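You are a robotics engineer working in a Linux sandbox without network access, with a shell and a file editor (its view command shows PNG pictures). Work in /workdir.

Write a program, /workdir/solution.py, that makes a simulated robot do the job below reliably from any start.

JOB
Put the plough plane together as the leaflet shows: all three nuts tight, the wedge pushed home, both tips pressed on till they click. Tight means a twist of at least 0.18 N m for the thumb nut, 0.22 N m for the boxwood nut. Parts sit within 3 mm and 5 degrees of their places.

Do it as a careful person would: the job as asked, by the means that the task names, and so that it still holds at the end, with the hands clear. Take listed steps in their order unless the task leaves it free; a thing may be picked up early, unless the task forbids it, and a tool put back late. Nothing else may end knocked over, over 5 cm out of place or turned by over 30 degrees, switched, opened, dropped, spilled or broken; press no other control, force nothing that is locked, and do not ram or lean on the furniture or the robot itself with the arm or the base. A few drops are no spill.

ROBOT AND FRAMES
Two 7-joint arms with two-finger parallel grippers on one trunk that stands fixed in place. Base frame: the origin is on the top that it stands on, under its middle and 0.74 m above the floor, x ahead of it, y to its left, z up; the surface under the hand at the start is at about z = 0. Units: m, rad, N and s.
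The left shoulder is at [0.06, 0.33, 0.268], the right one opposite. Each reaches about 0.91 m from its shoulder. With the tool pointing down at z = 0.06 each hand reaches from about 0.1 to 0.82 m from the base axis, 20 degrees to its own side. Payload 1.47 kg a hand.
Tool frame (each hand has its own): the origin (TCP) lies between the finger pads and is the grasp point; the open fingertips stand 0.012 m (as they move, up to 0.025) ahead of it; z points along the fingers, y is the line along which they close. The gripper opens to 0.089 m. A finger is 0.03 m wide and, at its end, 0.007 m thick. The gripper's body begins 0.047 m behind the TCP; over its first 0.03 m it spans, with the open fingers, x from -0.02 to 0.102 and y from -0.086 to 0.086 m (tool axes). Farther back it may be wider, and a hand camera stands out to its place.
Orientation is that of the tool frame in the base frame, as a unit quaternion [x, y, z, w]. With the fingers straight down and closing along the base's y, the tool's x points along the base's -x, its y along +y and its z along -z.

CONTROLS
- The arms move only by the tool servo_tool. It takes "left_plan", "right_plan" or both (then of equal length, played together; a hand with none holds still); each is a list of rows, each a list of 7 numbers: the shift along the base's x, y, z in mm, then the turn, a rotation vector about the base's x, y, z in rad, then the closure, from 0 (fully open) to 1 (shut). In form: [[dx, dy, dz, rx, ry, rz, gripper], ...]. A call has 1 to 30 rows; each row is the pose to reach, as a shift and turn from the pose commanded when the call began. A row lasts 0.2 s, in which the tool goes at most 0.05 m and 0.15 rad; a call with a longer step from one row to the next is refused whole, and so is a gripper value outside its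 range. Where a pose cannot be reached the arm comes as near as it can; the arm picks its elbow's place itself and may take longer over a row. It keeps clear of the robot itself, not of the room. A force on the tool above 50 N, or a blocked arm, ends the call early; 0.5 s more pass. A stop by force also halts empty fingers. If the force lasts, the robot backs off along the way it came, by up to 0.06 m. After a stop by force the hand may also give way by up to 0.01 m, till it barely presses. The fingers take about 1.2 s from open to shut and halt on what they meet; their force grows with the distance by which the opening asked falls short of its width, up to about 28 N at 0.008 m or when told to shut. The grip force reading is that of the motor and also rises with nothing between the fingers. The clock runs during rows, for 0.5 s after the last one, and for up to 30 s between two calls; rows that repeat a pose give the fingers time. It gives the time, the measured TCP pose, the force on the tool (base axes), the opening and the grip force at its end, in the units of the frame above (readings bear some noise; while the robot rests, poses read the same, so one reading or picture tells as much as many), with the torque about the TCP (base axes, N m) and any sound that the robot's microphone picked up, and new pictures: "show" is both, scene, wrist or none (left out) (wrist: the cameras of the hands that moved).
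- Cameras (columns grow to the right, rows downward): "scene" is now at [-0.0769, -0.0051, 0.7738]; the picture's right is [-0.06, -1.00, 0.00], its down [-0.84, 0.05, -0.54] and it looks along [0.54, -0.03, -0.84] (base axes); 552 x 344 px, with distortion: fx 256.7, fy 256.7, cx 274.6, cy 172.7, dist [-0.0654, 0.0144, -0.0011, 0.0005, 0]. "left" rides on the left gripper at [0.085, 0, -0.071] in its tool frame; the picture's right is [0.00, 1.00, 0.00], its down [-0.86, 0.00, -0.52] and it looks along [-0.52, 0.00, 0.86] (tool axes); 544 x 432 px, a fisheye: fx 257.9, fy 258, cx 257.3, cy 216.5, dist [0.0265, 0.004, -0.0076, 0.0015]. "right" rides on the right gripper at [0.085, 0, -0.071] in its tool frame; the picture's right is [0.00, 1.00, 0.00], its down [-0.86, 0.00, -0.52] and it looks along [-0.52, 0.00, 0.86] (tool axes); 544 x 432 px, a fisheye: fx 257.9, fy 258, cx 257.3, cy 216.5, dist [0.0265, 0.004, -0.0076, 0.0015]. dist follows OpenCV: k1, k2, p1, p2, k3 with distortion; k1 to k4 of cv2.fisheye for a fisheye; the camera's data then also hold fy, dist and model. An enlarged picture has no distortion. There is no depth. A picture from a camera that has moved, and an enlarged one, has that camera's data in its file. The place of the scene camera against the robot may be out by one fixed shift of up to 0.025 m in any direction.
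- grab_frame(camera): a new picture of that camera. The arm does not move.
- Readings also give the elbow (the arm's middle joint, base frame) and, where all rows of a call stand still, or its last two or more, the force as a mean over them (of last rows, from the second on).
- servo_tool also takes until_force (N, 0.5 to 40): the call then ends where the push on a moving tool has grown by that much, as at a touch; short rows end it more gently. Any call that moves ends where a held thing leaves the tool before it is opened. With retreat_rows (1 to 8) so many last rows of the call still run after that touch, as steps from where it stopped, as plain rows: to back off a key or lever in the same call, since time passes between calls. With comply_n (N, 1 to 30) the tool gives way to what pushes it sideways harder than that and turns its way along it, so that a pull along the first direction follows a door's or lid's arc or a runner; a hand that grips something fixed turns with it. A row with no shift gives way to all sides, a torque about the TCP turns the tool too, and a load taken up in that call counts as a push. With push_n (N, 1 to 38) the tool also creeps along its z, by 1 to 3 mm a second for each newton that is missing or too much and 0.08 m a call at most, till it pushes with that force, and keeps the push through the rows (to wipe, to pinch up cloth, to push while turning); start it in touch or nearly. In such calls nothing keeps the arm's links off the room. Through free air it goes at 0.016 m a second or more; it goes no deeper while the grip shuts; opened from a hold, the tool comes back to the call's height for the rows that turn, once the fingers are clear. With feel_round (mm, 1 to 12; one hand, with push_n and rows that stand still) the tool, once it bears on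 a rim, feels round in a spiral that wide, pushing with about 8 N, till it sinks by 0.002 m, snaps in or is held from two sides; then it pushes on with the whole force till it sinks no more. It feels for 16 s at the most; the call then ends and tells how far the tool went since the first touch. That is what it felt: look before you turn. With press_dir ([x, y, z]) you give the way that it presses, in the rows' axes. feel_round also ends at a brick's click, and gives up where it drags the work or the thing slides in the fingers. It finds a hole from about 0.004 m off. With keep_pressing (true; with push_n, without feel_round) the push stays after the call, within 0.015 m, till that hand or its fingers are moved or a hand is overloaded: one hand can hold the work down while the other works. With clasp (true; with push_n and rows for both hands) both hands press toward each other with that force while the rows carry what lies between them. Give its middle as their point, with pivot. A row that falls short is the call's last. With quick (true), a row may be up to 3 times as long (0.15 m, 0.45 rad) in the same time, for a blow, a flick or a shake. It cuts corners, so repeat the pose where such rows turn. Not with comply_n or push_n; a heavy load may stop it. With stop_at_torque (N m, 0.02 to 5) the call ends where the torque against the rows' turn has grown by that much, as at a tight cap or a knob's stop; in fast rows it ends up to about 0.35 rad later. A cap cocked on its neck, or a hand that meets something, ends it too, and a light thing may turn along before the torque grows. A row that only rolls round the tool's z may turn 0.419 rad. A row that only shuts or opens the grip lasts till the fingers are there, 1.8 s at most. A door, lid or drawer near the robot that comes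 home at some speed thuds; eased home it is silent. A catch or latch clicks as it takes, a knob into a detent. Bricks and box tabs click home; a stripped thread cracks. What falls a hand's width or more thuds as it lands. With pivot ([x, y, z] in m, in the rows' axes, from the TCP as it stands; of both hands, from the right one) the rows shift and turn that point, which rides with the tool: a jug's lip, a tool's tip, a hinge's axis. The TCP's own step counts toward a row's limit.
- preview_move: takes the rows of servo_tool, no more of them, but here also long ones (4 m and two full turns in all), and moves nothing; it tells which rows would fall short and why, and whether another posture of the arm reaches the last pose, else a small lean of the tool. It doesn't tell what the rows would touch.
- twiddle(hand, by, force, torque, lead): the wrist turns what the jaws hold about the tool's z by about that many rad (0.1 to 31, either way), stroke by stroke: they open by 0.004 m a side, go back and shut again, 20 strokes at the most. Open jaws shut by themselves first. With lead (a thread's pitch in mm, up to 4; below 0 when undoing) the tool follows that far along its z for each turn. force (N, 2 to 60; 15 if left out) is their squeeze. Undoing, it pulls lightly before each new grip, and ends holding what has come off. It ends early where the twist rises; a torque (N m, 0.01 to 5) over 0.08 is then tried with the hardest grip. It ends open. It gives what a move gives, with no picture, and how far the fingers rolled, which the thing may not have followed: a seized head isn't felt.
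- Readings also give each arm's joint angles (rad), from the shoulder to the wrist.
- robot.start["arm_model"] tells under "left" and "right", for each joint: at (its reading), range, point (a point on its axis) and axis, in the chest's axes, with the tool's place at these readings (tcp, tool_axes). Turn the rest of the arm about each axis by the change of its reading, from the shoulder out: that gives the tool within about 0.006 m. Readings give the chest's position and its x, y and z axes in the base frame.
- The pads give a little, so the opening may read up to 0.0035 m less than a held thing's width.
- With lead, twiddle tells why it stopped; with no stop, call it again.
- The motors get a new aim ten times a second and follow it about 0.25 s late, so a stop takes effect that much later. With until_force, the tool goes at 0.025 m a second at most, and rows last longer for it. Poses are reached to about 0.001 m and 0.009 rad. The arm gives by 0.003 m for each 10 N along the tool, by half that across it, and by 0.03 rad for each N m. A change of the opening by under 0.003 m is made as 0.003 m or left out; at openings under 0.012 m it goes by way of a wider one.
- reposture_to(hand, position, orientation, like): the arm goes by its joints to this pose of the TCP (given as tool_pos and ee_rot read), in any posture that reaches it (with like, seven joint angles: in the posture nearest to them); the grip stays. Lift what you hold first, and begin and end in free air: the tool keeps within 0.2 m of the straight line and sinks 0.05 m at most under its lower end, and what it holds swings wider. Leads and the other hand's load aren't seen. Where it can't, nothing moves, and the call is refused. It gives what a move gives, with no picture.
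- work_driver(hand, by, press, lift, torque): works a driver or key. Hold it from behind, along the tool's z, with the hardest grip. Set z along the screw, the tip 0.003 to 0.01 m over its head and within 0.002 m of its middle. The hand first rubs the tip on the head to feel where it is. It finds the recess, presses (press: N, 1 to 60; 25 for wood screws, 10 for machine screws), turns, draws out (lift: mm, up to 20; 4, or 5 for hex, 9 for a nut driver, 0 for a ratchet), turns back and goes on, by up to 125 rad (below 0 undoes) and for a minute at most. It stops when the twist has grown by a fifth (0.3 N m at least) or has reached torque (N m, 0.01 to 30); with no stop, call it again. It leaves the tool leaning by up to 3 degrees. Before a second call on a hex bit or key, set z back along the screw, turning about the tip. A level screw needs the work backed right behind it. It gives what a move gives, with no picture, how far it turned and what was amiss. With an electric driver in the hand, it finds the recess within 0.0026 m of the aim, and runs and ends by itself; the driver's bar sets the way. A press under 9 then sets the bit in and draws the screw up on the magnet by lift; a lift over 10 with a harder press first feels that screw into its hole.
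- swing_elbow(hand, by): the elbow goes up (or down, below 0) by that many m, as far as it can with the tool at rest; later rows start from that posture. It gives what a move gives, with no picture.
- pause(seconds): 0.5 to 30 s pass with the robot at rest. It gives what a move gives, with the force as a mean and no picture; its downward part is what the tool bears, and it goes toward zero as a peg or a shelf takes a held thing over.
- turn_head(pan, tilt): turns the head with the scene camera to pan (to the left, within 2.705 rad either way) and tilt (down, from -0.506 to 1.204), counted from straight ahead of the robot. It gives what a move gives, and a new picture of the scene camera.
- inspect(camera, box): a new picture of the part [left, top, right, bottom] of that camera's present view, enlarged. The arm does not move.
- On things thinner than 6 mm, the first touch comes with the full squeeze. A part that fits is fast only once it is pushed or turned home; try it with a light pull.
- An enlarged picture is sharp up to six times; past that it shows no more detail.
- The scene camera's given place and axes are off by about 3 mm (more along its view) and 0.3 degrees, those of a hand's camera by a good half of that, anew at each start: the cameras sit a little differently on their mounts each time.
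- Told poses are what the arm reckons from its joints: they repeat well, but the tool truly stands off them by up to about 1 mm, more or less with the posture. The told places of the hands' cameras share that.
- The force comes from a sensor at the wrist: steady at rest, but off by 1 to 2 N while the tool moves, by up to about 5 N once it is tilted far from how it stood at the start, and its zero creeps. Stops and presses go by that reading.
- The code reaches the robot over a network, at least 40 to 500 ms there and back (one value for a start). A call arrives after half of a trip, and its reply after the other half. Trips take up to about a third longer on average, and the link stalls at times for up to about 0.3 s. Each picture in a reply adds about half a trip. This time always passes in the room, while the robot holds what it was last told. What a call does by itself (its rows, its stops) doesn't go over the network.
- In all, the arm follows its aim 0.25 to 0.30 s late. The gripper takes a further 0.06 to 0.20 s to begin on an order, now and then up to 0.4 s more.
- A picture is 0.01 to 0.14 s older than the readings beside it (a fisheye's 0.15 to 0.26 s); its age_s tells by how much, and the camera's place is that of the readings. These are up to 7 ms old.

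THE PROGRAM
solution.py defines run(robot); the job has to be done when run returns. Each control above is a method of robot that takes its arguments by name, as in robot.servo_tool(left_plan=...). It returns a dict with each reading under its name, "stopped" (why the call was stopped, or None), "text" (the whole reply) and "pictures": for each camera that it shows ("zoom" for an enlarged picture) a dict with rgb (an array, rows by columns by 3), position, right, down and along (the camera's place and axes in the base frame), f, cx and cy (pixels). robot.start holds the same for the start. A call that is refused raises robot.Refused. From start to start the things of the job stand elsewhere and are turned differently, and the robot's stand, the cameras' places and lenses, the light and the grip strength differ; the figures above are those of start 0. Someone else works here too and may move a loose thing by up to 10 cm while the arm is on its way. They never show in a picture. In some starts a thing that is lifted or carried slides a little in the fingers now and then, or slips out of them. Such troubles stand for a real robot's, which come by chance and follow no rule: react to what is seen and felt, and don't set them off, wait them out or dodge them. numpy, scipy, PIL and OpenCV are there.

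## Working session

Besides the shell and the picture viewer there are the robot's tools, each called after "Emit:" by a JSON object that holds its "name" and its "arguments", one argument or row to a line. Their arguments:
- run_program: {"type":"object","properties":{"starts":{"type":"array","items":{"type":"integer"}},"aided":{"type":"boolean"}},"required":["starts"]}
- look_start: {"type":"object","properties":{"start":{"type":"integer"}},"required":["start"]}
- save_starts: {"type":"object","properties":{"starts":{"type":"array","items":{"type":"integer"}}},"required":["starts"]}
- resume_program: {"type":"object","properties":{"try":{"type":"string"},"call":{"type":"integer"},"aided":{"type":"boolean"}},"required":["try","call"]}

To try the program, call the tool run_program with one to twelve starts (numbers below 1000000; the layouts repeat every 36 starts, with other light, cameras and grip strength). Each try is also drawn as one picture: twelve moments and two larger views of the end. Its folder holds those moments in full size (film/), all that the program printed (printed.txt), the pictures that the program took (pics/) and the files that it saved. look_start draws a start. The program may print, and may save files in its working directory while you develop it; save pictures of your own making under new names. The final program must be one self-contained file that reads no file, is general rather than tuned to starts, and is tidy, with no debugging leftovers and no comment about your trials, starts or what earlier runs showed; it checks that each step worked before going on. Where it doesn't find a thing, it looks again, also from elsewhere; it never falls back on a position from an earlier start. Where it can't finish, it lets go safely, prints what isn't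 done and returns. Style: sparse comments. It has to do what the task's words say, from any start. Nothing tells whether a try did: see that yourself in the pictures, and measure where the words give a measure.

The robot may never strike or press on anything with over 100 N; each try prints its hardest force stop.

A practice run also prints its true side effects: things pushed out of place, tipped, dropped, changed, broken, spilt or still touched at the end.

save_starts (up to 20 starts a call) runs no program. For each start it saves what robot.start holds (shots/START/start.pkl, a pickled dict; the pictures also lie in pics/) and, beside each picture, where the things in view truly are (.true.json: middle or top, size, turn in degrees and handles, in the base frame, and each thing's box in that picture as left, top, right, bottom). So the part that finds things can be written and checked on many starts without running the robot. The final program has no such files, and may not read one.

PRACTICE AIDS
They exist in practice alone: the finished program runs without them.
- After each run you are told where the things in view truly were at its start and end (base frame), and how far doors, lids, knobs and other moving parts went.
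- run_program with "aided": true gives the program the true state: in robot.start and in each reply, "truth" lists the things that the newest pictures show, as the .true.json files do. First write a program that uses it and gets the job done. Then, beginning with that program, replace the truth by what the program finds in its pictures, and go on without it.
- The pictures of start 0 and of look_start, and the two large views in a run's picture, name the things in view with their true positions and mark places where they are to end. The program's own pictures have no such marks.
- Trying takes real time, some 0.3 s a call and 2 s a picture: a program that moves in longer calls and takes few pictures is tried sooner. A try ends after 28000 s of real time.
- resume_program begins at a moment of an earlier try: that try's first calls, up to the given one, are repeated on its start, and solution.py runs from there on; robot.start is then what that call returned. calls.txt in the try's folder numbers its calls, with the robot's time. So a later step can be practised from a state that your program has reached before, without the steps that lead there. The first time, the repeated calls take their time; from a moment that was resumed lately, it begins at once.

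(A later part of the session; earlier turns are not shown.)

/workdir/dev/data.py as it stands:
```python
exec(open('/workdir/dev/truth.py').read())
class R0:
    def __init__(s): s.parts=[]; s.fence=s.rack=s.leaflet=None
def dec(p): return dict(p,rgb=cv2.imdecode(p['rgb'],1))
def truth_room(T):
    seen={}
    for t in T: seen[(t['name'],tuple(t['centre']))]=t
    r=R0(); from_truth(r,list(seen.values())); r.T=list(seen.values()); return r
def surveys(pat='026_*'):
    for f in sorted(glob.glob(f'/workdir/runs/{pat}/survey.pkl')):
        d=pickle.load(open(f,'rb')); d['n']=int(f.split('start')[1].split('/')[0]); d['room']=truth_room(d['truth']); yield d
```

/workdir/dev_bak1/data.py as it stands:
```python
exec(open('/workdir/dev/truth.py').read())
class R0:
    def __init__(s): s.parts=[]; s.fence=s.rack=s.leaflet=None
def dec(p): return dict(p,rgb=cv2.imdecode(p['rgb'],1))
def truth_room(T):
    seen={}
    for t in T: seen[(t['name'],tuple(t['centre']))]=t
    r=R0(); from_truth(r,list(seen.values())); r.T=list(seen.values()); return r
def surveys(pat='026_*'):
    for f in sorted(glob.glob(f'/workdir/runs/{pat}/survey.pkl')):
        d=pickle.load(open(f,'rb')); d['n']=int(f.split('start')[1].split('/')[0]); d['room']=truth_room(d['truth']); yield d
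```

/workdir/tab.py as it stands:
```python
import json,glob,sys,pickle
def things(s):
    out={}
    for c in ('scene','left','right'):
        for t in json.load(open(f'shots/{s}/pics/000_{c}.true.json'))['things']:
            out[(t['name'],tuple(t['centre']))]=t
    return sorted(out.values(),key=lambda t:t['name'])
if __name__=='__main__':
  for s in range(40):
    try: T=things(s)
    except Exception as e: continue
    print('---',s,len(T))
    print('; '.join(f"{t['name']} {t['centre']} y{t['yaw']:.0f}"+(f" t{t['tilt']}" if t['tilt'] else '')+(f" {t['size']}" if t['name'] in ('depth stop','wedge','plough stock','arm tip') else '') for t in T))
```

```bash
cd /workdir && cat dev/f_find.py dev/dbg.py dev/truth.py build.py lg.sh dev/mock.py
```

```text
# ---------------------------------------------------------------- finding things

class Chart:
    """What the pictures from one place show, laid out on the table's plane."""

    def __init__(self, views, middle, half, cell, things=(), balls=()):
        self.views, self.eye, self.cell = views, views[0].pose.p, cell
        n = int(np.ceil(half / cell / 2))
        self.size = 4 * n
        self.corner = middle[:2] - 2 * n * cell
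        axis = (4 * np.arange(n) + 1.5) * cell
        ground = grid(self.corner[0] + axis, self.corner[1] + axis, [0]).reshape(n, n, 3)
        image, best = np.zeros((self.size, self.size, 3), np.float32), np.zeros((self.size, self.size), np.float32)
        for view in views:
            uv = view.project(ground)
            frame = vec(*view.rgb.shape[1::-1])
            inner = np.minimum(uv, frame - 1 - uv).min(-1) * view.inside(uv)
            blur = 0.4 * cell / view.pixel(middle)
            rgb = cv2.GaussianBlur(view.rgb, (0, 0), blur) if blur > 0.5 else view.rgb
            uv, inner = (cv2.resize(x.astype(np.float32), best.shape) for x in (uv, inner))
            inner[cv2.erode(inner, np.ones((7, 7))) <= 0] = 0
            image[inner > best] = np.log(cv2.remap(rgb, uv, None, cv2.INTER_LINEAR)[inner > best] + 8.0)
            best = np.maximum(best, inner)
        self.open = (best > 0) & ~self.cover([*things, *views[0].blockers], balls)
        self.edges = self.directions(image) * (cv2.erode(best, np.ones((7, 7))) > 0)
        r, g, b = np.moveaxis(image - self.background(image), -1, 0)
        light = (r + g + b) / 3
        tints = {"red": r - g > 0.16, "yellow": (g - b > 0.13) & (r - g < 0.22),
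                 "white": (light > 0.22) & (g - b < 0.16), "dark": (light < -0.28) & (r - g < 0.14)}
        tints["brass"] = tints["yellow"] | tints["white"]
        self.tint = {name: mask & self.open for name, mask in tints.items()}

    def background(self, image):
        size = (max(8, int(self.size * self.cell / 0.006)),) * 2
        small, seen = (cv2.resize(x, size, interpolation=cv2.INTER_AREA) for x in (image, self.open.astype(np.float32)))
        seen = seen > 0.99
        ground = usual = np.median(small[seen], 0) if seen.any() else np.zeros(3)
        for limit in (0.5, 0.25, 0.15):
            d = small - ground
            weight = (seen & (np.abs(d.mean(2)) < limit) & (np.ptp(d, axis=2) < 0.2)).astype(np.float32)[..., None]
            total, share = (ndimage.gaussian_filter(x, (5, 5, 0)) for x in (small * weight, weight))
            ground = (total + 0.002 * usual) / (share + 0.002)
        return cv2.resize(ground.astype(np.float32), self.open.shape)

    @staticmethod
    def directions(image):
        """For eight directions, how clearly an edge runs that way near each cell."""
        gx, gy = (cv2.Sobel(cv2.GaussianBlur(image, (0, 0), 0.7), cv2.CV_32F, dy, 1 - dy) / 8 for dy in (0, 1))
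        xx, yy, xy = (gx * gx).sum(2), (gy * gy).sum(2), (gx * gy).sum(2)
        strength, normal = np.sqrt(xx + yy), 0.5 * np.arctan2(2 * xy, xx - yy)
        strength = np.maximum(strength - 0.02, 0) / (strength + 0.05)
        return np.array([cv2.GaussianBlur(cv2.dilate(strength * np.maximum(0, -np.cos(2 * (normal - a))) ** 2, np.ones((2, 2))), (0, 0), 0.8)
                         for a in np.arange(8, dtype=np.float32) * np.float32(np.pi / 8)])

    def cells(self, points):
        """Where the sight lines through these points meet the table."""
        stretch = self.eye[2] / np.maximum(self.eye[2] - points[..., 2:], 0.03 * self.eye[2])
        return (self.eye[:2] + (points[..., :2] - self.eye[:2]) * stretch - self.corner) / self.cell

    def cover(self, things, balls=()):
        mask = np.zeros((self.size, self.size), np.uint8)
        patches = [face for shape, pose in things for face in pose(shape.faces)]
        for ball in balls:
            across = Rotation.align_vectors([ball[:3] - self.eye], [UP])[0].apply([level(a) for a in ROUND[::2]])
            patches += [ball[:3] + 1.1 * ball[3] * across] * bool(norm(ball[:3] - self.eye) > 2 * ball[3])
        for patch in patches:
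            if patch[:, 2].min() < self.eye[2]:
                cv2.fillConvexPoly(mask, np.rint(self.cells(patch)[:, ::-1]).astype(np.int32), 1)
        return mask > 0

    def spots(self, mask, grow):
        near = cv2.dilate(mask.astype(np.uint8), np.ones((2 * int(grow / self.cell) + 1,) * 2))
        found = np.argwhere(near[::2, ::2]) * 2 * self.cell + self.corner
        return np.c_[found, np.zeros(len(found))]

    def scan(self, shape, rests, spots, count, apart):
        """The most promising poses of a shape that lies in one of these ways at one of these spots."""
        if not len(spots):
            return []
        best, which = np.zeros(len(spots)), np.zeros(len(spots), int)
        groups = np.unique(np.floor(spots[:, :2] / (0.3 * self.eye[2])) @ [1000, 1], return_inverse=True)[1]
        for group in range(groups.max() + 1):
            chosen = np.flatnonzero(groups == group)
            centre = spots[chosen].mean(0)
            offsets = ((spots[chosen] - centre)[:, :2] / self.cell).astype(np.float32)
            for i, rest in enumerate(rests):
                pose = rest.shifted(centre)
                points, along = shape.samples(pose.inv()(self.eye), 4 * self.cell)
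                every = len(points) // 100 + 1
                points, along = pose(points[::every]), along[::every] @ pose.m.T
                at = self.cells(points)
                way = self.cells(points + 1e-4 * along) - at
                layer = np.rint(np.arctan2(way[:, 1], way[:, 0]) * 8 / np.pi).astype(int) % 8
                stretch = (self.eye[2] / (self.eye[2] - points[:, 2:])).astype(np.float32)
                at = np.clip((at + 0.5).astype(np.float32) + offsets[:, None] * stretch, 0, self.size - 1).astype(np.int32)
                seen = self.open[at[..., 0], at[..., 1]]
                score = (self.edges[layer, at[..., 0], at[..., 1]] * seen).sum(1) / np.maximum(seen.sum(1), 0.7 * len(points))
                better = chosen[score > best[chosen]]
                which[better], best[better] = i, score[score > best[chosen]]
        out = []
        while len(out) < count and best.max() > 0.12:
            i = np.argmax(best)
            out.append(rests[which[i]].shifted(spots[i]))
            self.scores = getattr(self, 'scores', []) + [best[i]]  #DBG
            best[norm(spots - spots[i]) < apart] = 0
        return out

    def facing(self, point, radius):
        """The pictures that are needed to take in this place."""
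        room = [np.minimum(uv, vec(*v.rgb.shape[1::-1]) - uv).min() * v.pixel(point) for v in self.views for uv in [v.project(point)]]
        order = np.argsort(room)[::-1]
        return [self.views[i] for i in (order[:1] if max(room) > radius else order[:3]) if room[i] > -radius]


def turns(count, middle=(0, 0, 0)):
    return [flat([0, 0, 0], a) * Pose(-np.array(middle) * [1, 1, 0]) for a in np.arange(count) * 2 * np.pi / count]


def fixture(chart, shape, rests, spots, things=(), rise=0.0):
    """The best pose of a large fixed thing, and its support."""
    size = norm(np.ptp(shape.faces.reshape(-1, 3), axis=0)) / 2
    fits = [fit(chart.facing(pose.p, size), shape, pose, 3 * chart.cell, 3 * chart.cell / size, rise, others=things)
            for pose in chart.scan(shape, rests, spots, 3, 0.02)]
    return max(fits, key=lambda pair: pair[1], default=(None, 0.0))


def propped(kind):
    """The ways in which a part may lie with one side, or all of it, on something else."""
    out = []
    for rest in turns(24, kind.middle):
        out += [rest.shifted(UP * z) for z in (0.008, 0.016)]
        for tilted in (rest.turned(level(a) * tilt, np.zeros(3)) for a in ROUND[::3] for tilt in (0.25, 0.48)):
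            out.append(tilted.shifted(-UP * tilted(kind.corners)[:, 2].min()))
    return out


def candidates(chart, room, kind, count, loose=False):
    """Poses at which a part of this kind may lie, each with its merit."""
    spots = chart.spots(cv2.erode(chart.tint[kind.colour].astype(np.uint8), np.ones((2, 2))), 0.012)
    spots = spots[room.far_things(spots) > 0.005]
    if not loose:
        spots = spots[room.near_things(spots + 0.003 * UP, table=False) > 0.004]
    rests = propped(kind) if loose else turns(1 if kind.round else int(2.5 * kind.radius / chart.cell), kind.middle)
    out = []
    for pose in chart.scan(kind.shape, rests, spots, count, 0.004 if loose else 0.012):
        views = chart.facing(pose(kind.middle), kind.radius)
        pose, support = fit(views, kind.shape, pose, 3 * chart.cell, 0 if kind.round else 3 * chart.cell / kind.radius,
                            0.004 * loose, 0.15 * loose, room.shapes())
        patch = chart.cover([(kind.shape, pose)])
        seen = (patch & chart.open).sum() / max(1, patch.sum())
        if room.near_things(pose(kind.corners)).min() > -0.005:
            out.append(((support - 0.08 * loose) * min(1.0, 0.4 + seen), kind, pose, chart))
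    return out


def detect(views, middle, half, wanted, room, balls=()):
    """Add to the room the parts, at most so many of each kind, that these pictures show."""
    charts, pool, found = {}, [], []
    things = room.shapes(RACK)
    for kind, count in wanted.items():
        cell = 0.0025 if kind is STOCK else 0.0012
        if cell not in charts:
            charts[cell] = Chart(views, middle, half, cell, things, balls)
        pool += candidates(charts[cell], room, kind, 2 * count + 4)
    for late in (False, True):
        if late and STOP in wanted:
            pool += candidates(charts[0.0012], room, STOP, 4, True)
        for merit, kind, pose, chart in sorted(pool, key=lambda c: -c[0] - 3 * c[1].radius):
            if merit < (0.5 if late else 0.62 if kind is not STOP else 9) or sum(p.kind is kind for p in found) >= wanted[kind]:
                continue
            patch = chart.cover([(kind.shape, pose)])
            share = chart.tint[kind.colour][patch].sum() / max((patch & chart.open).sum(), 0.5 * patch.sum(), 1)
            note('cand', kind.name, pose.p, round(merit, 2), round(share, 2))  #DBG
            if share > 0.35:
                found.append(Part(kind, pose))
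                found[-1].support = merit  #DBG
                for other in charts.values():
                    taken = cv2.dilate(other.cover([(kind.shape, pose)]).astype(np.uint8), np.ones((3, 3))) > 0
                    other.tint = {name: mask & ~taken for name, mask in other.tint.items()}
    room.parts += found
    return found

import pickle as _pk, time as _tm, os as _os, json as _js
from PIL import Image as _Im
np.set_printoptions(precision=2, suppress=True, linewidth=200, floatmode='fixed')
_LOG=open('log.txt','w')
_N=[0]; _T0=_tm.time()
def log(*a):
    print(*[round(x,2) if isinstance(x,float) else x for x in a],file=_LOG); _LOG.flush()
_SKIP=('left_','right_','chest','head pan','time_s','left joints allow','right joints allow')
def debug_call(rig,name,args,reply):
    _N[0]+=1; rig.truth=reply.get('truth') or getattr(rig,'truth',[])
    if name=='inspect': return
    h=args.get('hand') or args.get('camera') or ('left' if 'left_plan' in args else 'right')
    a={k:(len(v) if k.endswith('plan') else np.round(v,3).tolist() if isinstance(v,list) else v) for k,v in args.items() if k not in('hand','orientation','position')}
    extra=[l for l in reply['text'].split('\n') if not l.startswith(_SKIP)]
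    s=''
    if h in HANDS and h+'_tool_pos' in reply:
        s=f"p{reply[h+'_tool_pos']} F{reply[h+'_force']} T{reply[h+'_ft_torque']} w{reply[h+'_grip_width']} g{reply[h+'_finger_force']}"
    log(f"  #{_N[0]} t{reply.get('time_s')} r{_tm.time()-_T0:.0f} {name[:5]} {' '.join(f'{k}={v}' for k,v in a.items())} {s}".replace(', ',','),*extra)
def keep(name,obj):
    _pk.dump(obj,open(name+'.pkl','wb'))
def show(name,rgb):
    _Im.fromarray(rgb).save(name+'.png')
def debug_picture(rig,camera,picture):
    d=dict(picture); d['camera']=camera
    if camera in HANDS:
        x=rig.reading(camera); d['tool']=(x.p,x.m,rig.width(camera)); d['lens_error']=rig.lens_error[camera]
    r=rig.room; d['parts']=[(p.kind.name,p.pose.p,p.pose.m,p.held,p.fitted) for p in r.parts]
    d['room']=[None if x is None else (x.p,x.m) for x in (r.fence,r.rack,r.leaflet)]
    d['rgb']=cv2.imencode('.png',d['rgb'])[1]
    keep(f'v{_N[0]:03d}',d)
def overlay(v,name,items):
    im=v.rgb.copy()
    for sh,po,*rest in items:
        o=Outline(v,sh,po,0.001,*rest)
        if len(o.uv)==0: continue
        for p,s in zip(o.uv,o.support()): cv2.circle(im,tuple(np.int32(p*16)),14,(0,255,0) if s else (255,0,0),-1,cv2.LINE_AA,4)
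    _Im.fromarray(im).save(f'o{_N[0]:03d}_{name}.jpg',quality=90)
def note(*a): pass
def where():
    import traceback,sys
    return [f'{f.name}:{f.lineno}' for f in traceback.extract_tb(sys.exc_info()[2])][1:]
def truth_note(rig,kind,pose):
    T=[t for t in getattr(rig,'truth',[]) if kind.name in t['name']]
    if not T: return ''
    t=min(T,key=lambda t:norm(vec(*t['centre'])-pose(kind.middle)))
    return f"[{kind.name[:5]} truth-seen {pose.m.T@(vec(*t['centre'])-pose(kind.middle))/MM if not kind.round else (vec(*t['centre'])-pose(kind.middle))/MM} tilt {t['tilt']}]"
_K={k.name:k for k in (COLLAR,STOCK,STOP,THUMB,WASHER,NUT,WEDGE,TIP)}
_RES=[None]
if RESUME: Job.find_fence=lambda s:None; _search=Job.search; Job.search=lambda s,*a,**k:_search(s,*a,**k) if a or k else None
def checkpoint(job,i):
    rig,room=job.rig,job.room; P=lambda x:None if x is None else (x.p,x.m); Q=lambda x:None if x is None else Pose(*x)
    if RESUME and _RES[0] is None:
        d=_pk.load(open(RESUME,'rb')); _RES[0]=d['i']; _N[0]=d['n']
        room.parts=[]
        for n,p,m,f in d['parts']: room.parts.append(Part(_K[n],Pose(p,m))); room.parts[-1].fitted=f
        room.fence,room.rack,room.leaflet=[Q(x) for x in d['room']]
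        for s,(k,pl) in zip(job.seats,d['seats']): s.part=None if k is None else room.parts[k]; s.place=Q(pl)
        job.parked,job.calibrated,rig.lens_error,rig.closure,job.hand,rig.resting=d['misc']
        rig.lens={}
        for n,(shape,p,m,f,c,model,dist) in d['lens'].items():
            rig.lens[n]=View(dict(rgb=np.zeros(shape,np.uint8),position=p,right=m[:,0],down=m[:,1],along=m[:,2],f=f[0],fy=f[1],cx=c[0],cy=c[1],model=model,dist=dist))
    if _RES[0] is not None and i<_RES[0]: return True
    if STOP_AT is not None and i>STOP_AT: return True
    keep(f'ck{i}',dict(i=i,n=_N[0],parts=[(p.kind.name,p.pose.p,p.pose.m,p.fitted) for p in room.parts],room=[P(x) for x in (room.fence,room.rack,room.leaflet)],
        seats=[(None if s.part is None else room.parts.index(s.part),P(s.place)) for s in job.seats],lens={n:(v.rgb.shape,v.told.p,v.told.m,v.f,v.centre,v.model,v.dist) for n,v in rig.lens.items()},misc=(job.parked,job.calibrated,rig.lens_error,rig.closure,job.hand,rig.resting)))
    log('checkpoint',i,'after call',_N[0])
    if STOP_AT is not None and i>=STOP_AT: return True
    return False
def dump(job,name,**more):
    rig,r=job.rig,job.room
    keep(f'{name}{_N[0]}',dict(state={k:v for k,v in rig.state.items() if k!='pictures'},parts=[(p.kind.name,p.pose.p,p.pose.m,p.held,p.fitted) for p in r.parts],
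        room=[None if x is None else (x.p,x.m) for x in (r.fence,r.rack,r.leaflet)],load=rig.load,**more))
def from_truth(room,things):
    names={'spacer collar':COLLAR,'plough stock':STOCK,'depth stop':STOP,'thumb nut':THUMB,'brass washer':WASHER,'boxwood nut':NUT,'wedge':WEDGE,'arm tip':TIP}
    for t in things:
        yaw=np.radians(t['yaw']); c=vec(*t['centre'])
        if t['name']=='plough fence':
            room.fence=flat([c[0],c[1],0],yaw)*Pose([0,-0.021,0]); room.rack=room.fence*Pose([0.195,-0.07,0])
        elif t['name']=='leaflet': room.leaflet=flat([c[0],c[1],0],yaw)*Pose([0,-0.0965,0])
        elif t['name'] in names:
            k=names[t['name']]; p=flat(c,yaw+np.pi*(k is WEDGE))*Pose(-k.middle)
            if p.p[2]<0.002: p.p[2]=0
            room.parts.append(Part(k,p))
"""python3 build.py [final] [resume=path] [stop=i]"""
import sys,os,re
a=dict(x.split('=') if '=' in x else (x,1) for x in sys.argv[1:])
P=[p for p in('a_geom','b_arm','d_shape','e_parts','c_rig','f_find','g_plan','h_job') if os.path.exists(f'dev/{p}.py')]
src=''.join(open(f'dev/{p}.py').read() for p in P)
if 'final' in a:
    src=''.join(l for l in src.splitlines(True) if '#DBG' not in l)
else:
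    src+=f"\nRESUME={os.path.abspath(a['resume']) if 'resume' in a else None!r}\nSTOP_AT={a.get('stop')}\nAIDED={'aided' in a}\n"+open('dev/dbg.py').read()+open('dev/truth.py').read()
    if 'resume' in a:
        import pickle; print('resume at call',pickle.load(open(a['resume'],'rb'))['n'])
    if 'extra' in a: src+=open(a['extra']).read()
compile(src,'solution.py','exec'); open('solution.py','w').write(src)
#!/bin/bash
d=${1:-$(ls -d runs/* | tail -1)}
sed 's/the force on the tool changed by as much as was asked; the commanded pose now lies on the row.s line, as far along as the tool got/FORCE/; s/the torque grew by the amount asked; the commanded pose is now the measured one/TORQUE/; s/_plan=/=/; s/np.float64//g' $d/log.txt | cut -c1-${W:-260}
"""Kinematic dry run of the planner on saved layouts: python3 dev/mock.py [-v] [-jN] starts...   (-jN: jitter seed N)"""
PIECES=('a_geom','b_arm','d_shape','e_parts','c_rig','f_find','g_plan','h_job')
exec(open('/workdir/dev/lib.py').read())
exec(open('/workdir/dev/data.py').read())
from tab import things
import traceback
VERB='-v' in sys.argv
JIT=[int(x[2:]) for x in sys.argv if x.startswith('-j')]
class Mock:
    class Refused(Exception): pass
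    def __init__(s,n):
        s.start=start(n); s.st={k:v for k,v in s.start.items() if k!='pictures'}; s.t=0; s.n=0; s.worst=(1,None); s.notes=[]
    def set(s,h,q):
        p,m=s.job.rig.arms[h].forward(q); s.st[h+'_joint angles']=np.array(q).ravel(); s.st[h+'_tool_pos']=p[0]; s.st[h+'_ee_rot']=Rotation.from_matrix(m[0]).as_quat()
    def reply(s,**k): s.n+=1; return {**s.st,'stopped':None,'text':'heard',**k}
    def servo_tool(s,left_plan=None,right_plan=None,**o):
        stopped=None; fr=[f.name for f in traceback.extract_stack()]
        for h,plan in(('left',left_plan),('right',right_plan)):
            if plan is None: continue
            assert 1<=len(plan)<=30
            T=s.job.rig.pose(h); q=np.array(s.st[h+'_joint angles']); last=np.zeros(7); Q=[]
            if 'until_force' in o and fr[-5] in('press','drive_wedge','set_tip','start_nut'): plan=plan[:max(1,len(plan)//3)]; stopped='force'
            for r in plan:
                r=np.array(r); assert norm(r[:3]-last[:3])<=50.01 and norm(rotvec(rot(r[3:6])@rot(last[3:6]).T))<=(0.42 if norm(r[:3]-last[:3])<.5 else 0.1501),(r,last,fr)
                s.t+=max(.2,norm(r[:3]-last[:3])/25 if 'until_force' in o else 0); last=r
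                q,miss=s.job.rig.arms[h].solve(q,T.p+r[:3]*MM,(rot(r[3:6])@T.m)[None]); Q.append(q[0])
                if miss[0]>.002 or not ((q>s.job.rig.arms[h].low)&(q<s.job.rig.arms[h].high)).all(): s.notes.append(f'SHORT({fr[-5]})')
            c=s.job.rig.clearance(h,np.array(Q)).min()
            if c<s.worst[0] and s.n>3: s.worst=(round(c,3),s.step,h,fr[-5])
            s.set(h,q); w=OPEN*(1-r[6])
            f=sys._getframe()
            while f and not isinstance(f.f_locals.get('grasp'),Grasp): f=f.f_back
            if s.job.carried: w=max(w,s.job.grasp.width)
            elif r[6]>.99 and 'take' in fr and fr[-4]=='grip': w=f.f_locals['grasp'].width
            s.st[h+'_force']=[0,0,-5 if 'start_nut' in fr and len(plan)==4 and not o else 0]
            s.t+=.9+abs(w-s.st[h+'_grip_width'])*13; s.st[h+'_grip_width']=w
            if VERB: print('   servo',fr[-6:-3],h,len(plan),s.st[h+'_tool_pos'],q[0],round(c,3))
        return s.reply(stopped=stopped)
    def reposture_to(s,hand,position,orientation,like):
        s.t+=4; s.set(hand,np.array(like)); s.jumps=getattr(s,'jumps',0)+1
        if VERB: print('   reposture',hand,np.array(like))
        return s.reply()
    def twiddle(s,**k): s.t+=12; return s.reply(stopped='rose to the torque')
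class V: blockers=[]; pose=Pose([0,0,1])
def zoom(rig,*a): rig.robot.t+=.7; return V()
Rig.zoom=zoom
def fit(views,shape,pose,*a,**k): return pose,1.0
Job.lie_of=lambda s,part,view,pose:(pose,1.0)
def _gap(s,seat): seat.part.pose=seat.place; return -0.002
Job.gap=_gap
def why(rig,h,goal,then):
    arm,here,q0=rig.arms[h],rig.pose(h),rig.joints(h)
    print('  here',here.p,q0,'goal',goal.p,'yaw',round(heading(goal.m[:,0]),2),'tilt',round(goal.tilt,2),'now',rig.clearance(h,q0))
    sequel=[x for a,b in zip([goal,*then],then) for x in steps(a,b,0.03)]
    c=lambda q: None if q is None else round(float(rig.clearance(h,q).min()),3)
    for hs in(.05,.14,.22):
        start,end=rig.raised(h,here,hs),rig.raised(h,goal,hs); r=rig.climb(h,here,start); f=rig.climb(h,goal,end); first=r and rig.trace(h,q0,r); print('  ',hs,start.p,end.p,'rise',r and c(first),'fall',bool(f))
        if first is None or not f: continue
        for sw in(0,.45,-.45,.9):
            q1,ok=arm.postures([end],sw)
            if ok[0]:
                sweep=np.linspace(first[-1],q1[0],60); print('     sw',sw,q1[0],'way',round(rig.way_clearance(h,*arm.forward(sweep)),3),'sweep',c(sweep),'fall',c(rig.trace(h,q1,f[::-1]+[goal]+sequel)))
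_go=Job.go
def go(self,h,options):
    if '-w' in sys.argv and options and not any(self.rig.plan(h,*o) for o in options[:8]): why(self.rig,h,*options[0])
    return _go(self,h,options)
Job.go=go
_print=print
for n in [int(x) for x in sys.argv[1:] if x[0]!='-']:
    m=Mock(n); job=m.job=Job(m); T=things(n if n%36 else 36) ; T=things(n)+([{'name':'arm tip','centre':[.63,.105,.009],'yaw':0}] if n==0 else []); from_truth(job.room,T); t=time.time(); notes=m.notes
    if JIT:
        rng=np.random.default_rng(JIT[0]*100+n)
        for p in job.room.parts:
            if p.kind is WASHER or p.pose.p[2]>0: continue
            for k in range(20):
                x=flat(p.pose.p+level(rng.uniform(0,7))*rng.uniform(.03,.1),p.pose.yaw+rng.uniform(-.7,.7)); c=x(p.kind.corners)
                if job.room.near_things(c,p,False).min()>.008 and job.room.far_things(c).min()>.015 and min(norm(x.p-job.rig.arms[h].shoulder*[1,1,0]) for h in HANDS)>.17 and norm(x.p)<.88: p.pose=x; break
    for h in HANDS: m.set(h,m.st[h+'_joint angles']); job.rig.aim[h]=job.rig.reading(h)
    f0=job.fetch
    job.fetch=lambda part,seat:(notes.append('F'),f0(part,seat))
    def print(*a,**k):
        if str(a[0]).startswith('With'): notes.append(f'<{a[0]} {[f.name for f in traceback.extract_tb(sys.exc_info()[2])][1:]}>')
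        else: _print(*a,**k)
    try:
        m.step='park'; job.park(opposite(job.free_hand)); job.park(job.free_hand)
        for seat in job.seats:
            m.step=seat.kind.name
            if VERB: print(seat.kind.name)
            job.fill(seat); notes.append(job.grasp.hand[0]+(f'{job.grasp.lean}' if job.grasp.lean else '')+(f'/{seat.sweep:.1f}' if seat.sweep else '')+' ')
        m.step='end'; job.withdraw()
    except Failed as e: notes.append(f'FAIL {m.step}: {e}')
    _print(n,f't{m.t:.0f} n{m.n} j{getattr(m,"jumps",0)} cpu{time.time()-t:.0f}',m.worst,''.join(dict.fromkeys(notes) if 'FAIL' in notes[-1] else notes)[:700].replace('np.float64',''),flush=True)
```

```bash
cd /workdir && python3 build.py && (nohup python3 dev/mock.py 1 3 4 5 6 8 11 12 14 15 16 18 20 21 22 23 24 25 26 27 28 29 30 31 32 33 34 35 > /tmp/mock1.txt 2>&1 &)
```

```text
(no output)
```

Emit:
{"name": "run_program", "arguments": {
  "starts": [91,73,79,85],
  "aided": true
}}

```text
start 91: the program ran to its end; ended at 1180 s after 667 calls; force stops 0; side effects: none; picture: runs/027_start91/film.png
truly, at the start (base frame, m): plough stock middle [0.724, 0.016, 0.02], turned 119.0 degrees; wedge middle [0.701, -0.189, 0.006], turned -59.0 degrees; depth stop middle [0.149, 0.118, 0.009], turned 153.0 degrees; spacer collar middle [0.596, -0.186, 0.006], turned -88.0 degrees; brass washer middle [0.305, 0.035, 0.019], turned -180.0 degrees; spacer collar middle [0.448, 0.1, 0.006], turned 91.0 degrees; brass washer middle [0.25, 0.035, 0.019], turned -180.0 degrees; thumb nut middle [0.263, -0.162, 0.008], turned 12.0 degrees; boxwood nut middle [0.363, -0.195, 0.008], turned 126.0 degrees; arm tip middle [0.272, -0.093, 0.009], turned -116.0 degrees; boxwood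 nut middle [0.377, 0.048, 0.008], turned 18.0 degrees; arm tip middle [0.457, -0.145, 0.009], turned -22.0 degrees; leaflet middle [0.459, -0.373, 0.133], turned 180.0 degrees; plough fence middle [0.5, -0.056, 0.061], turned -180.0 degrees
truly, at the end (base frame, m): plough stock middle [0.5, -0.036, 0.07], turned -180.0 degrees; wedge middle [0.468, 0.055, 0.006], turned -21.0 degrees; depth stop middle [0.5, -0.038, 0.086], turned -180.0 degrees; spacer collar middle [0.44, -0.036, 0.044], turned -90.0 degrees; brass washer middle [0.559, -0.035, 0.082], turned -165.0 degrees; spacer collar middle [0.56, -0.036, 0.044], turned 91.0 degrees; brass washer middle [0.44, -0.036, 0.082], turned -165.0 degrees; thumb nut middle [0.5, -0.032, 0.09], turned -175.0 degrees; boxwood nut middle [0.44, -0.036, 0.092], turned -79.0 degrees; arm tip middle [0.272, -0.093, 0.009], turned -116.0 degrees; boxwood nut middle [0.56, -0.035, 0.092], turned 157.0 degrees; arm tip middle [0.457, -0.145, 0.009], turned -22.0 degrees; leaflet middle [0.459, -0.373, 0.133], turned 180.0 degrees
With the wedge: the wedge does not go in.
With the wedge: the wedge does not go in.
With the wedge: the wedge does not go in.
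With the wedge: the wedge does not go in.
With the wedge: the wedge does not go in.
With the wedge: the wedge does not go in.
With the wedge: the wedge does not go in.
With the wedge: the wedge does not go in.
With the wedge: the wedge does not go in.
With the wedge: the wedge does not go in.
With the wedge: the wedge does not go in.
With the wedge: the wedge does not go in.
With the wedge: the wedge does not go in.
With the wedge: the wedge does not go in.
Stopped: the wedge could not be fitted. Not done: wedge, arm tip, arm tip.

start 73: the program ran to its end; ended at 1086 s after 562 calls; force stops 0; side effects: none; picture: runs/027_start73/film.png
truly, at the start (base frame, m): plough stock middle [0.301, 0.102, 0.02], turned 106.0 degrees; wedge middle [0.384, -0.094, 0.006], turned 62.0 degrees; depth stop middle [0.679, -0.074, 0.015], turned -129.0 degrees; spacer collar middle [0.554, -0.058, 0.006], turned 138.0 degrees; brass washer middle [0.695, -0.035, 0.019], turned 0.0 degrees; spacer collar middle [0.291, -0.198, 0.006], turned -130.0 degrees; brass washer middle [0.75, -0.035, 0.019], turned 0.0 degrees; thumb nut middle [0.569, 0.161, 0.008], turned -22.0 degrees; boxwood nut middle [0.82, 0.17, 0.008], turned 123.0 degrees; arm tip middle [0.729, -0.181, 0.009], turned -129.0 degrees; boxwood nut middle [0.642, 0.037, 0.008], turned 174.0 degrees; arm tip middle [0.505, 0.158, 0.009], turned 123.0 degrees; leaflet middle [0.422, 0.35, 0.133], turned 0.0 degrees; plough fence middle [0.5, 0.056, 0.061], turned 0.0 degrees
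truly, at the end (base frame, m): plough stock middle [0.499, 0.036, 0.07], turned 0.0 degrees; wedge middle [0.524, 0.016, 0.065], turned 130.0 degrees; depth stop middle [0.499, 0.039, 0.086], turned 0.0 degrees; spacer collar middle [0.44, 0.036, 0.044], turned 153.0 degrees; brass washer middle [0.44, 0.036, 0.082], turned 15.0 degrees; spacer collar middle [0.56, 0.035, 0.044], turned -130.0 degrees; brass washer middle [0.559, 0.036, 0.082], turned 4.0 degrees; thumb nut middle [0.499, 0.032, 0.09], turned 33.0 degrees; boxwood nut middle [0.559, 0.036, 0.092], turned -69.0 degrees; arm tip middle [0.729, -0.181, 0.009], turned -129.0 degrees; boxwood nut middle [0.439, 0.036, 0.092], turned -3.0 degrees; arm tip middle [0.32, 0.095, 0.009], turned 124.0 degrees; leaflet middle [0.422, 0.35, 0.133], turned 0.0 degrees
With the brass washer: the fingers did not catch the brass washer.
With the brass washer: the fingers did not catch the brass washer.
With the brass washer: the fingers did not catch the brass washer.
With the brass washer: the fingers did not catch the brass washer.
With the brass washer: the fingers did not catch the brass washer.
With the brass washer: the fingers did not catch the brass washer.
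With the brass washer: the fingers did not catch the brass washer.
With the brass washer: the fingers did not catch the brass washer.
With the wedge: the wedge does not go in.
With the wedge: the wedge does not go in.
With the wedge: the wedge does not go in.
With the wedge: the wedge does not go in.
With the wedge: the wedge does not go in.
With the wedge: the wedge does not go in.
With the wedge: the right arm has no clear way.
With the wedge: the right arm has no clear way.
With the wedge: the right arm has no clear way.
With the wedge: the right arm has no clear way.
With the wedge: the right arm has no clear way.
With the wedge: the right arm has no clear way.
With the wedge: the wedge is not on its seat.
Stopped: the wedge could not be fitted. Not done: wedge, arm tip, arm tip.

start 79: the program ran to its end; ended at 942 s after 559 calls; force stops 0; side effects: pp wedge is still touched; picture: runs/027_start79/film.png
truly, at the start (base frame, m): plough stock middle [0.738, 0.075, 0.02], turned 178.0 degrees; wedge middle [0.491, 0.099, 0.006], turned -74.0 degrees; depth stop middle [0.2, -0.095, 0.009], turned -113.0 degrees; spacer collar middle [0.613, -0.043, 0.006], turned 104.0 degrees; brass washer middle [0.255, 0.035, 0.019], turned -180.0 degrees; spacer collar middle [0.575, -0.158, 0.006], turned 78.0 degrees; brass washer middle [0.2, 0.035, 0.019], turned -180.0 degrees; thumb nut middle [0.177, -0.233, 0.008], turned -84.0 degrees; boxwood nut middle [0.324, 0.061, 0.008], turned -72.0 degrees; arm tip middle [0.265, -0.08, 0.009], turned 67.0 degrees; boxwood nut middle [0.229, -0.154, 0.008], turned 166.0 degrees; arm tip middle [0.361, -0.206, 0.009], turned 99.0 degrees; plough fence middle [0.45, -0.056, 0.061], turned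 -180.0 degrees; leaflet middle [0.39, -0.371, 0.133], turned 178.0 degrees
truly, at the end (base frame, m): plough stock middle [0.451, -0.036, 0.07], turned -180.0 degrees; wedge middle [0.353, 0.534, 0.421], turned 37.0 degrees; depth stop middle [0.451, -0.038, 0.086], turned 180.0 degrees; spacer collar middle [0.511, -0.036, 0.044], turned 89.0 degrees; brass washer middle [0.511, -0.036, 0.082], turned -164.0 degrees; spacer collar middle [0.391, -0.036, 0.044], turned 78.0 degrees; brass washer middle [0.391, -0.036, 0.082], turned -164.0 degrees; thumb nut middle [0.451, -0.032, 0.09], turned 120.0 degrees; boxwood nut middle [0.511, -0.036, 0.092], turned 52.0 degrees; arm tip middle [0.265, -0.08, 0.009], turned 67.0 degrees; boxwood nut middle [0.391, -0.036, 0.092], turned -26.0 degrees; arm tip middle [0.361, -0.206, 0.009], turned 99.0 degrees; leaflet middle [0.39, -0.371, 0.133], turned 178.0 degrees
With the wedge: the wedge does not go in.
With the wedge: the wedge does not go in.
With the wedge: the wedge does not go in.
With the wedge: the wedge sticks.
With the wedge: the wedge does not go in.
With the wedge: the wedge does not go in.
With the wedge: there is no free spot for the wedge.
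With the wedge: the wedge does not go in.
With the wedge: the wedge does not go in.
With the wedge: there is no free spot for the wedge.
With the wedge: the wedge does not go in.
With the wedge: the wedge does not go in.
With the wedge: there is no free spot for the wedge.
With the wedge: the wedge does not go in.
Stopped: the wedge could not be fitted. Not done: wedge, arm tip, arm tip.
While moving clear: there is no free spot for the wedge.

start 85: the program ran to its end; ended at 1053 s after 655 calls; force stops 0; side effects: none; picture: runs/027_start85/film.png
truly, at the start (base frame, m): plough stock middle [0.729, 0.215, 0.02], turned 37.0 degrees; wedge middle [0.787, -0.035, 0.006], turned -179.0 degrees; depth stop middle [0.504, 0.068, 0.009], turned 10.0 degrees; spacer collar middle [0.663, -0.214, 0.006], turned 109.0 degrees; brass washer middle [0.355, 0.035, 0.019], turned -180.0 degrees; spacer collar middle [0.571, 0.042, 0.006], turned 125.0 degrees; brass washer middle [0.3, 0.035, 0.019], turned -180.0 degrees; thumb nut middle [0.348, -0.212, 0.008], turned 159.0 degrees; boxwood nut middle [0.53, 0.137, 0.008], turned -159.0 degrees; arm tip middle [0.395, -0.075, 0.009], turned 163.0 degrees; boxwood nut middle [0.341, -0.034, 0.008], turned 179.0 degrees; arm tip middle [0.524, -0.215, 0.009], turned 43.0 degrees; leaflet middle [0.466, -0.355, 0.133], turned -179.0 degrees; plough fence middle [0.55, -0.056, 0.061], turned -180.0 degrees
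truly, at the end (base frame, m): plough stock middle [0.551, -0.036, 0.07], turned -180.0 degrees; wedge middle [0.459, 0.057, 0.006], turned -19.0 degrees; depth stop middle [0.551, -0.038, 0.086], turned -180.0 degrees; spacer collar middle [0.491, -0.036, 0.044], turned 51.0 degrees; brass washer middle [0.611, -0.036, 0.082], turned -165.0 degrees; spacer collar middle [0.611, -0.036, 0.044], turned 125.0 degrees; brass washer middle [0.491, -0.036, 0.082], turned -180.0 degrees; thumb nut middle [0.551, -0.032, 0.09], turned -60.0 degrees; boxwood nut middle [0.611, -0.035, 0.092], turned -34.0 degrees; arm tip middle [0.395, -0.075, 0.009], turned 163.0 degrees; boxwood nut middle [0.491, -0.036, 0.092], turned -44.0 degrees; arm tip middle [0.524, -0.215, 0.009], turned 43.0 degrees; leaflet middle [0.466, -0.355, 0.133], turned -179.0 degrees
With the wedge: the wedge does not go in.
With the wedge: the wedge does not go in.
With the wedge: the wedge does not go in.
With the wedge: the wedge does not go in.
With the wedge: the wedge does not go in.
With the wedge: the wedge does not go in.
With the wedge: the wedge does not go in.
With the wedge: the wedge does not go in.
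With the wedge: the wedge does not go in.
With the wedge: the wedge does not go in.
With the wedge: the wedge does not go in.
With the wedge: the wedge does not go in.
With the wedge: the wedge does not go in.
Stopped: the wedge could not be fitted. Not done: wedge, arm tip, arm tip.
```

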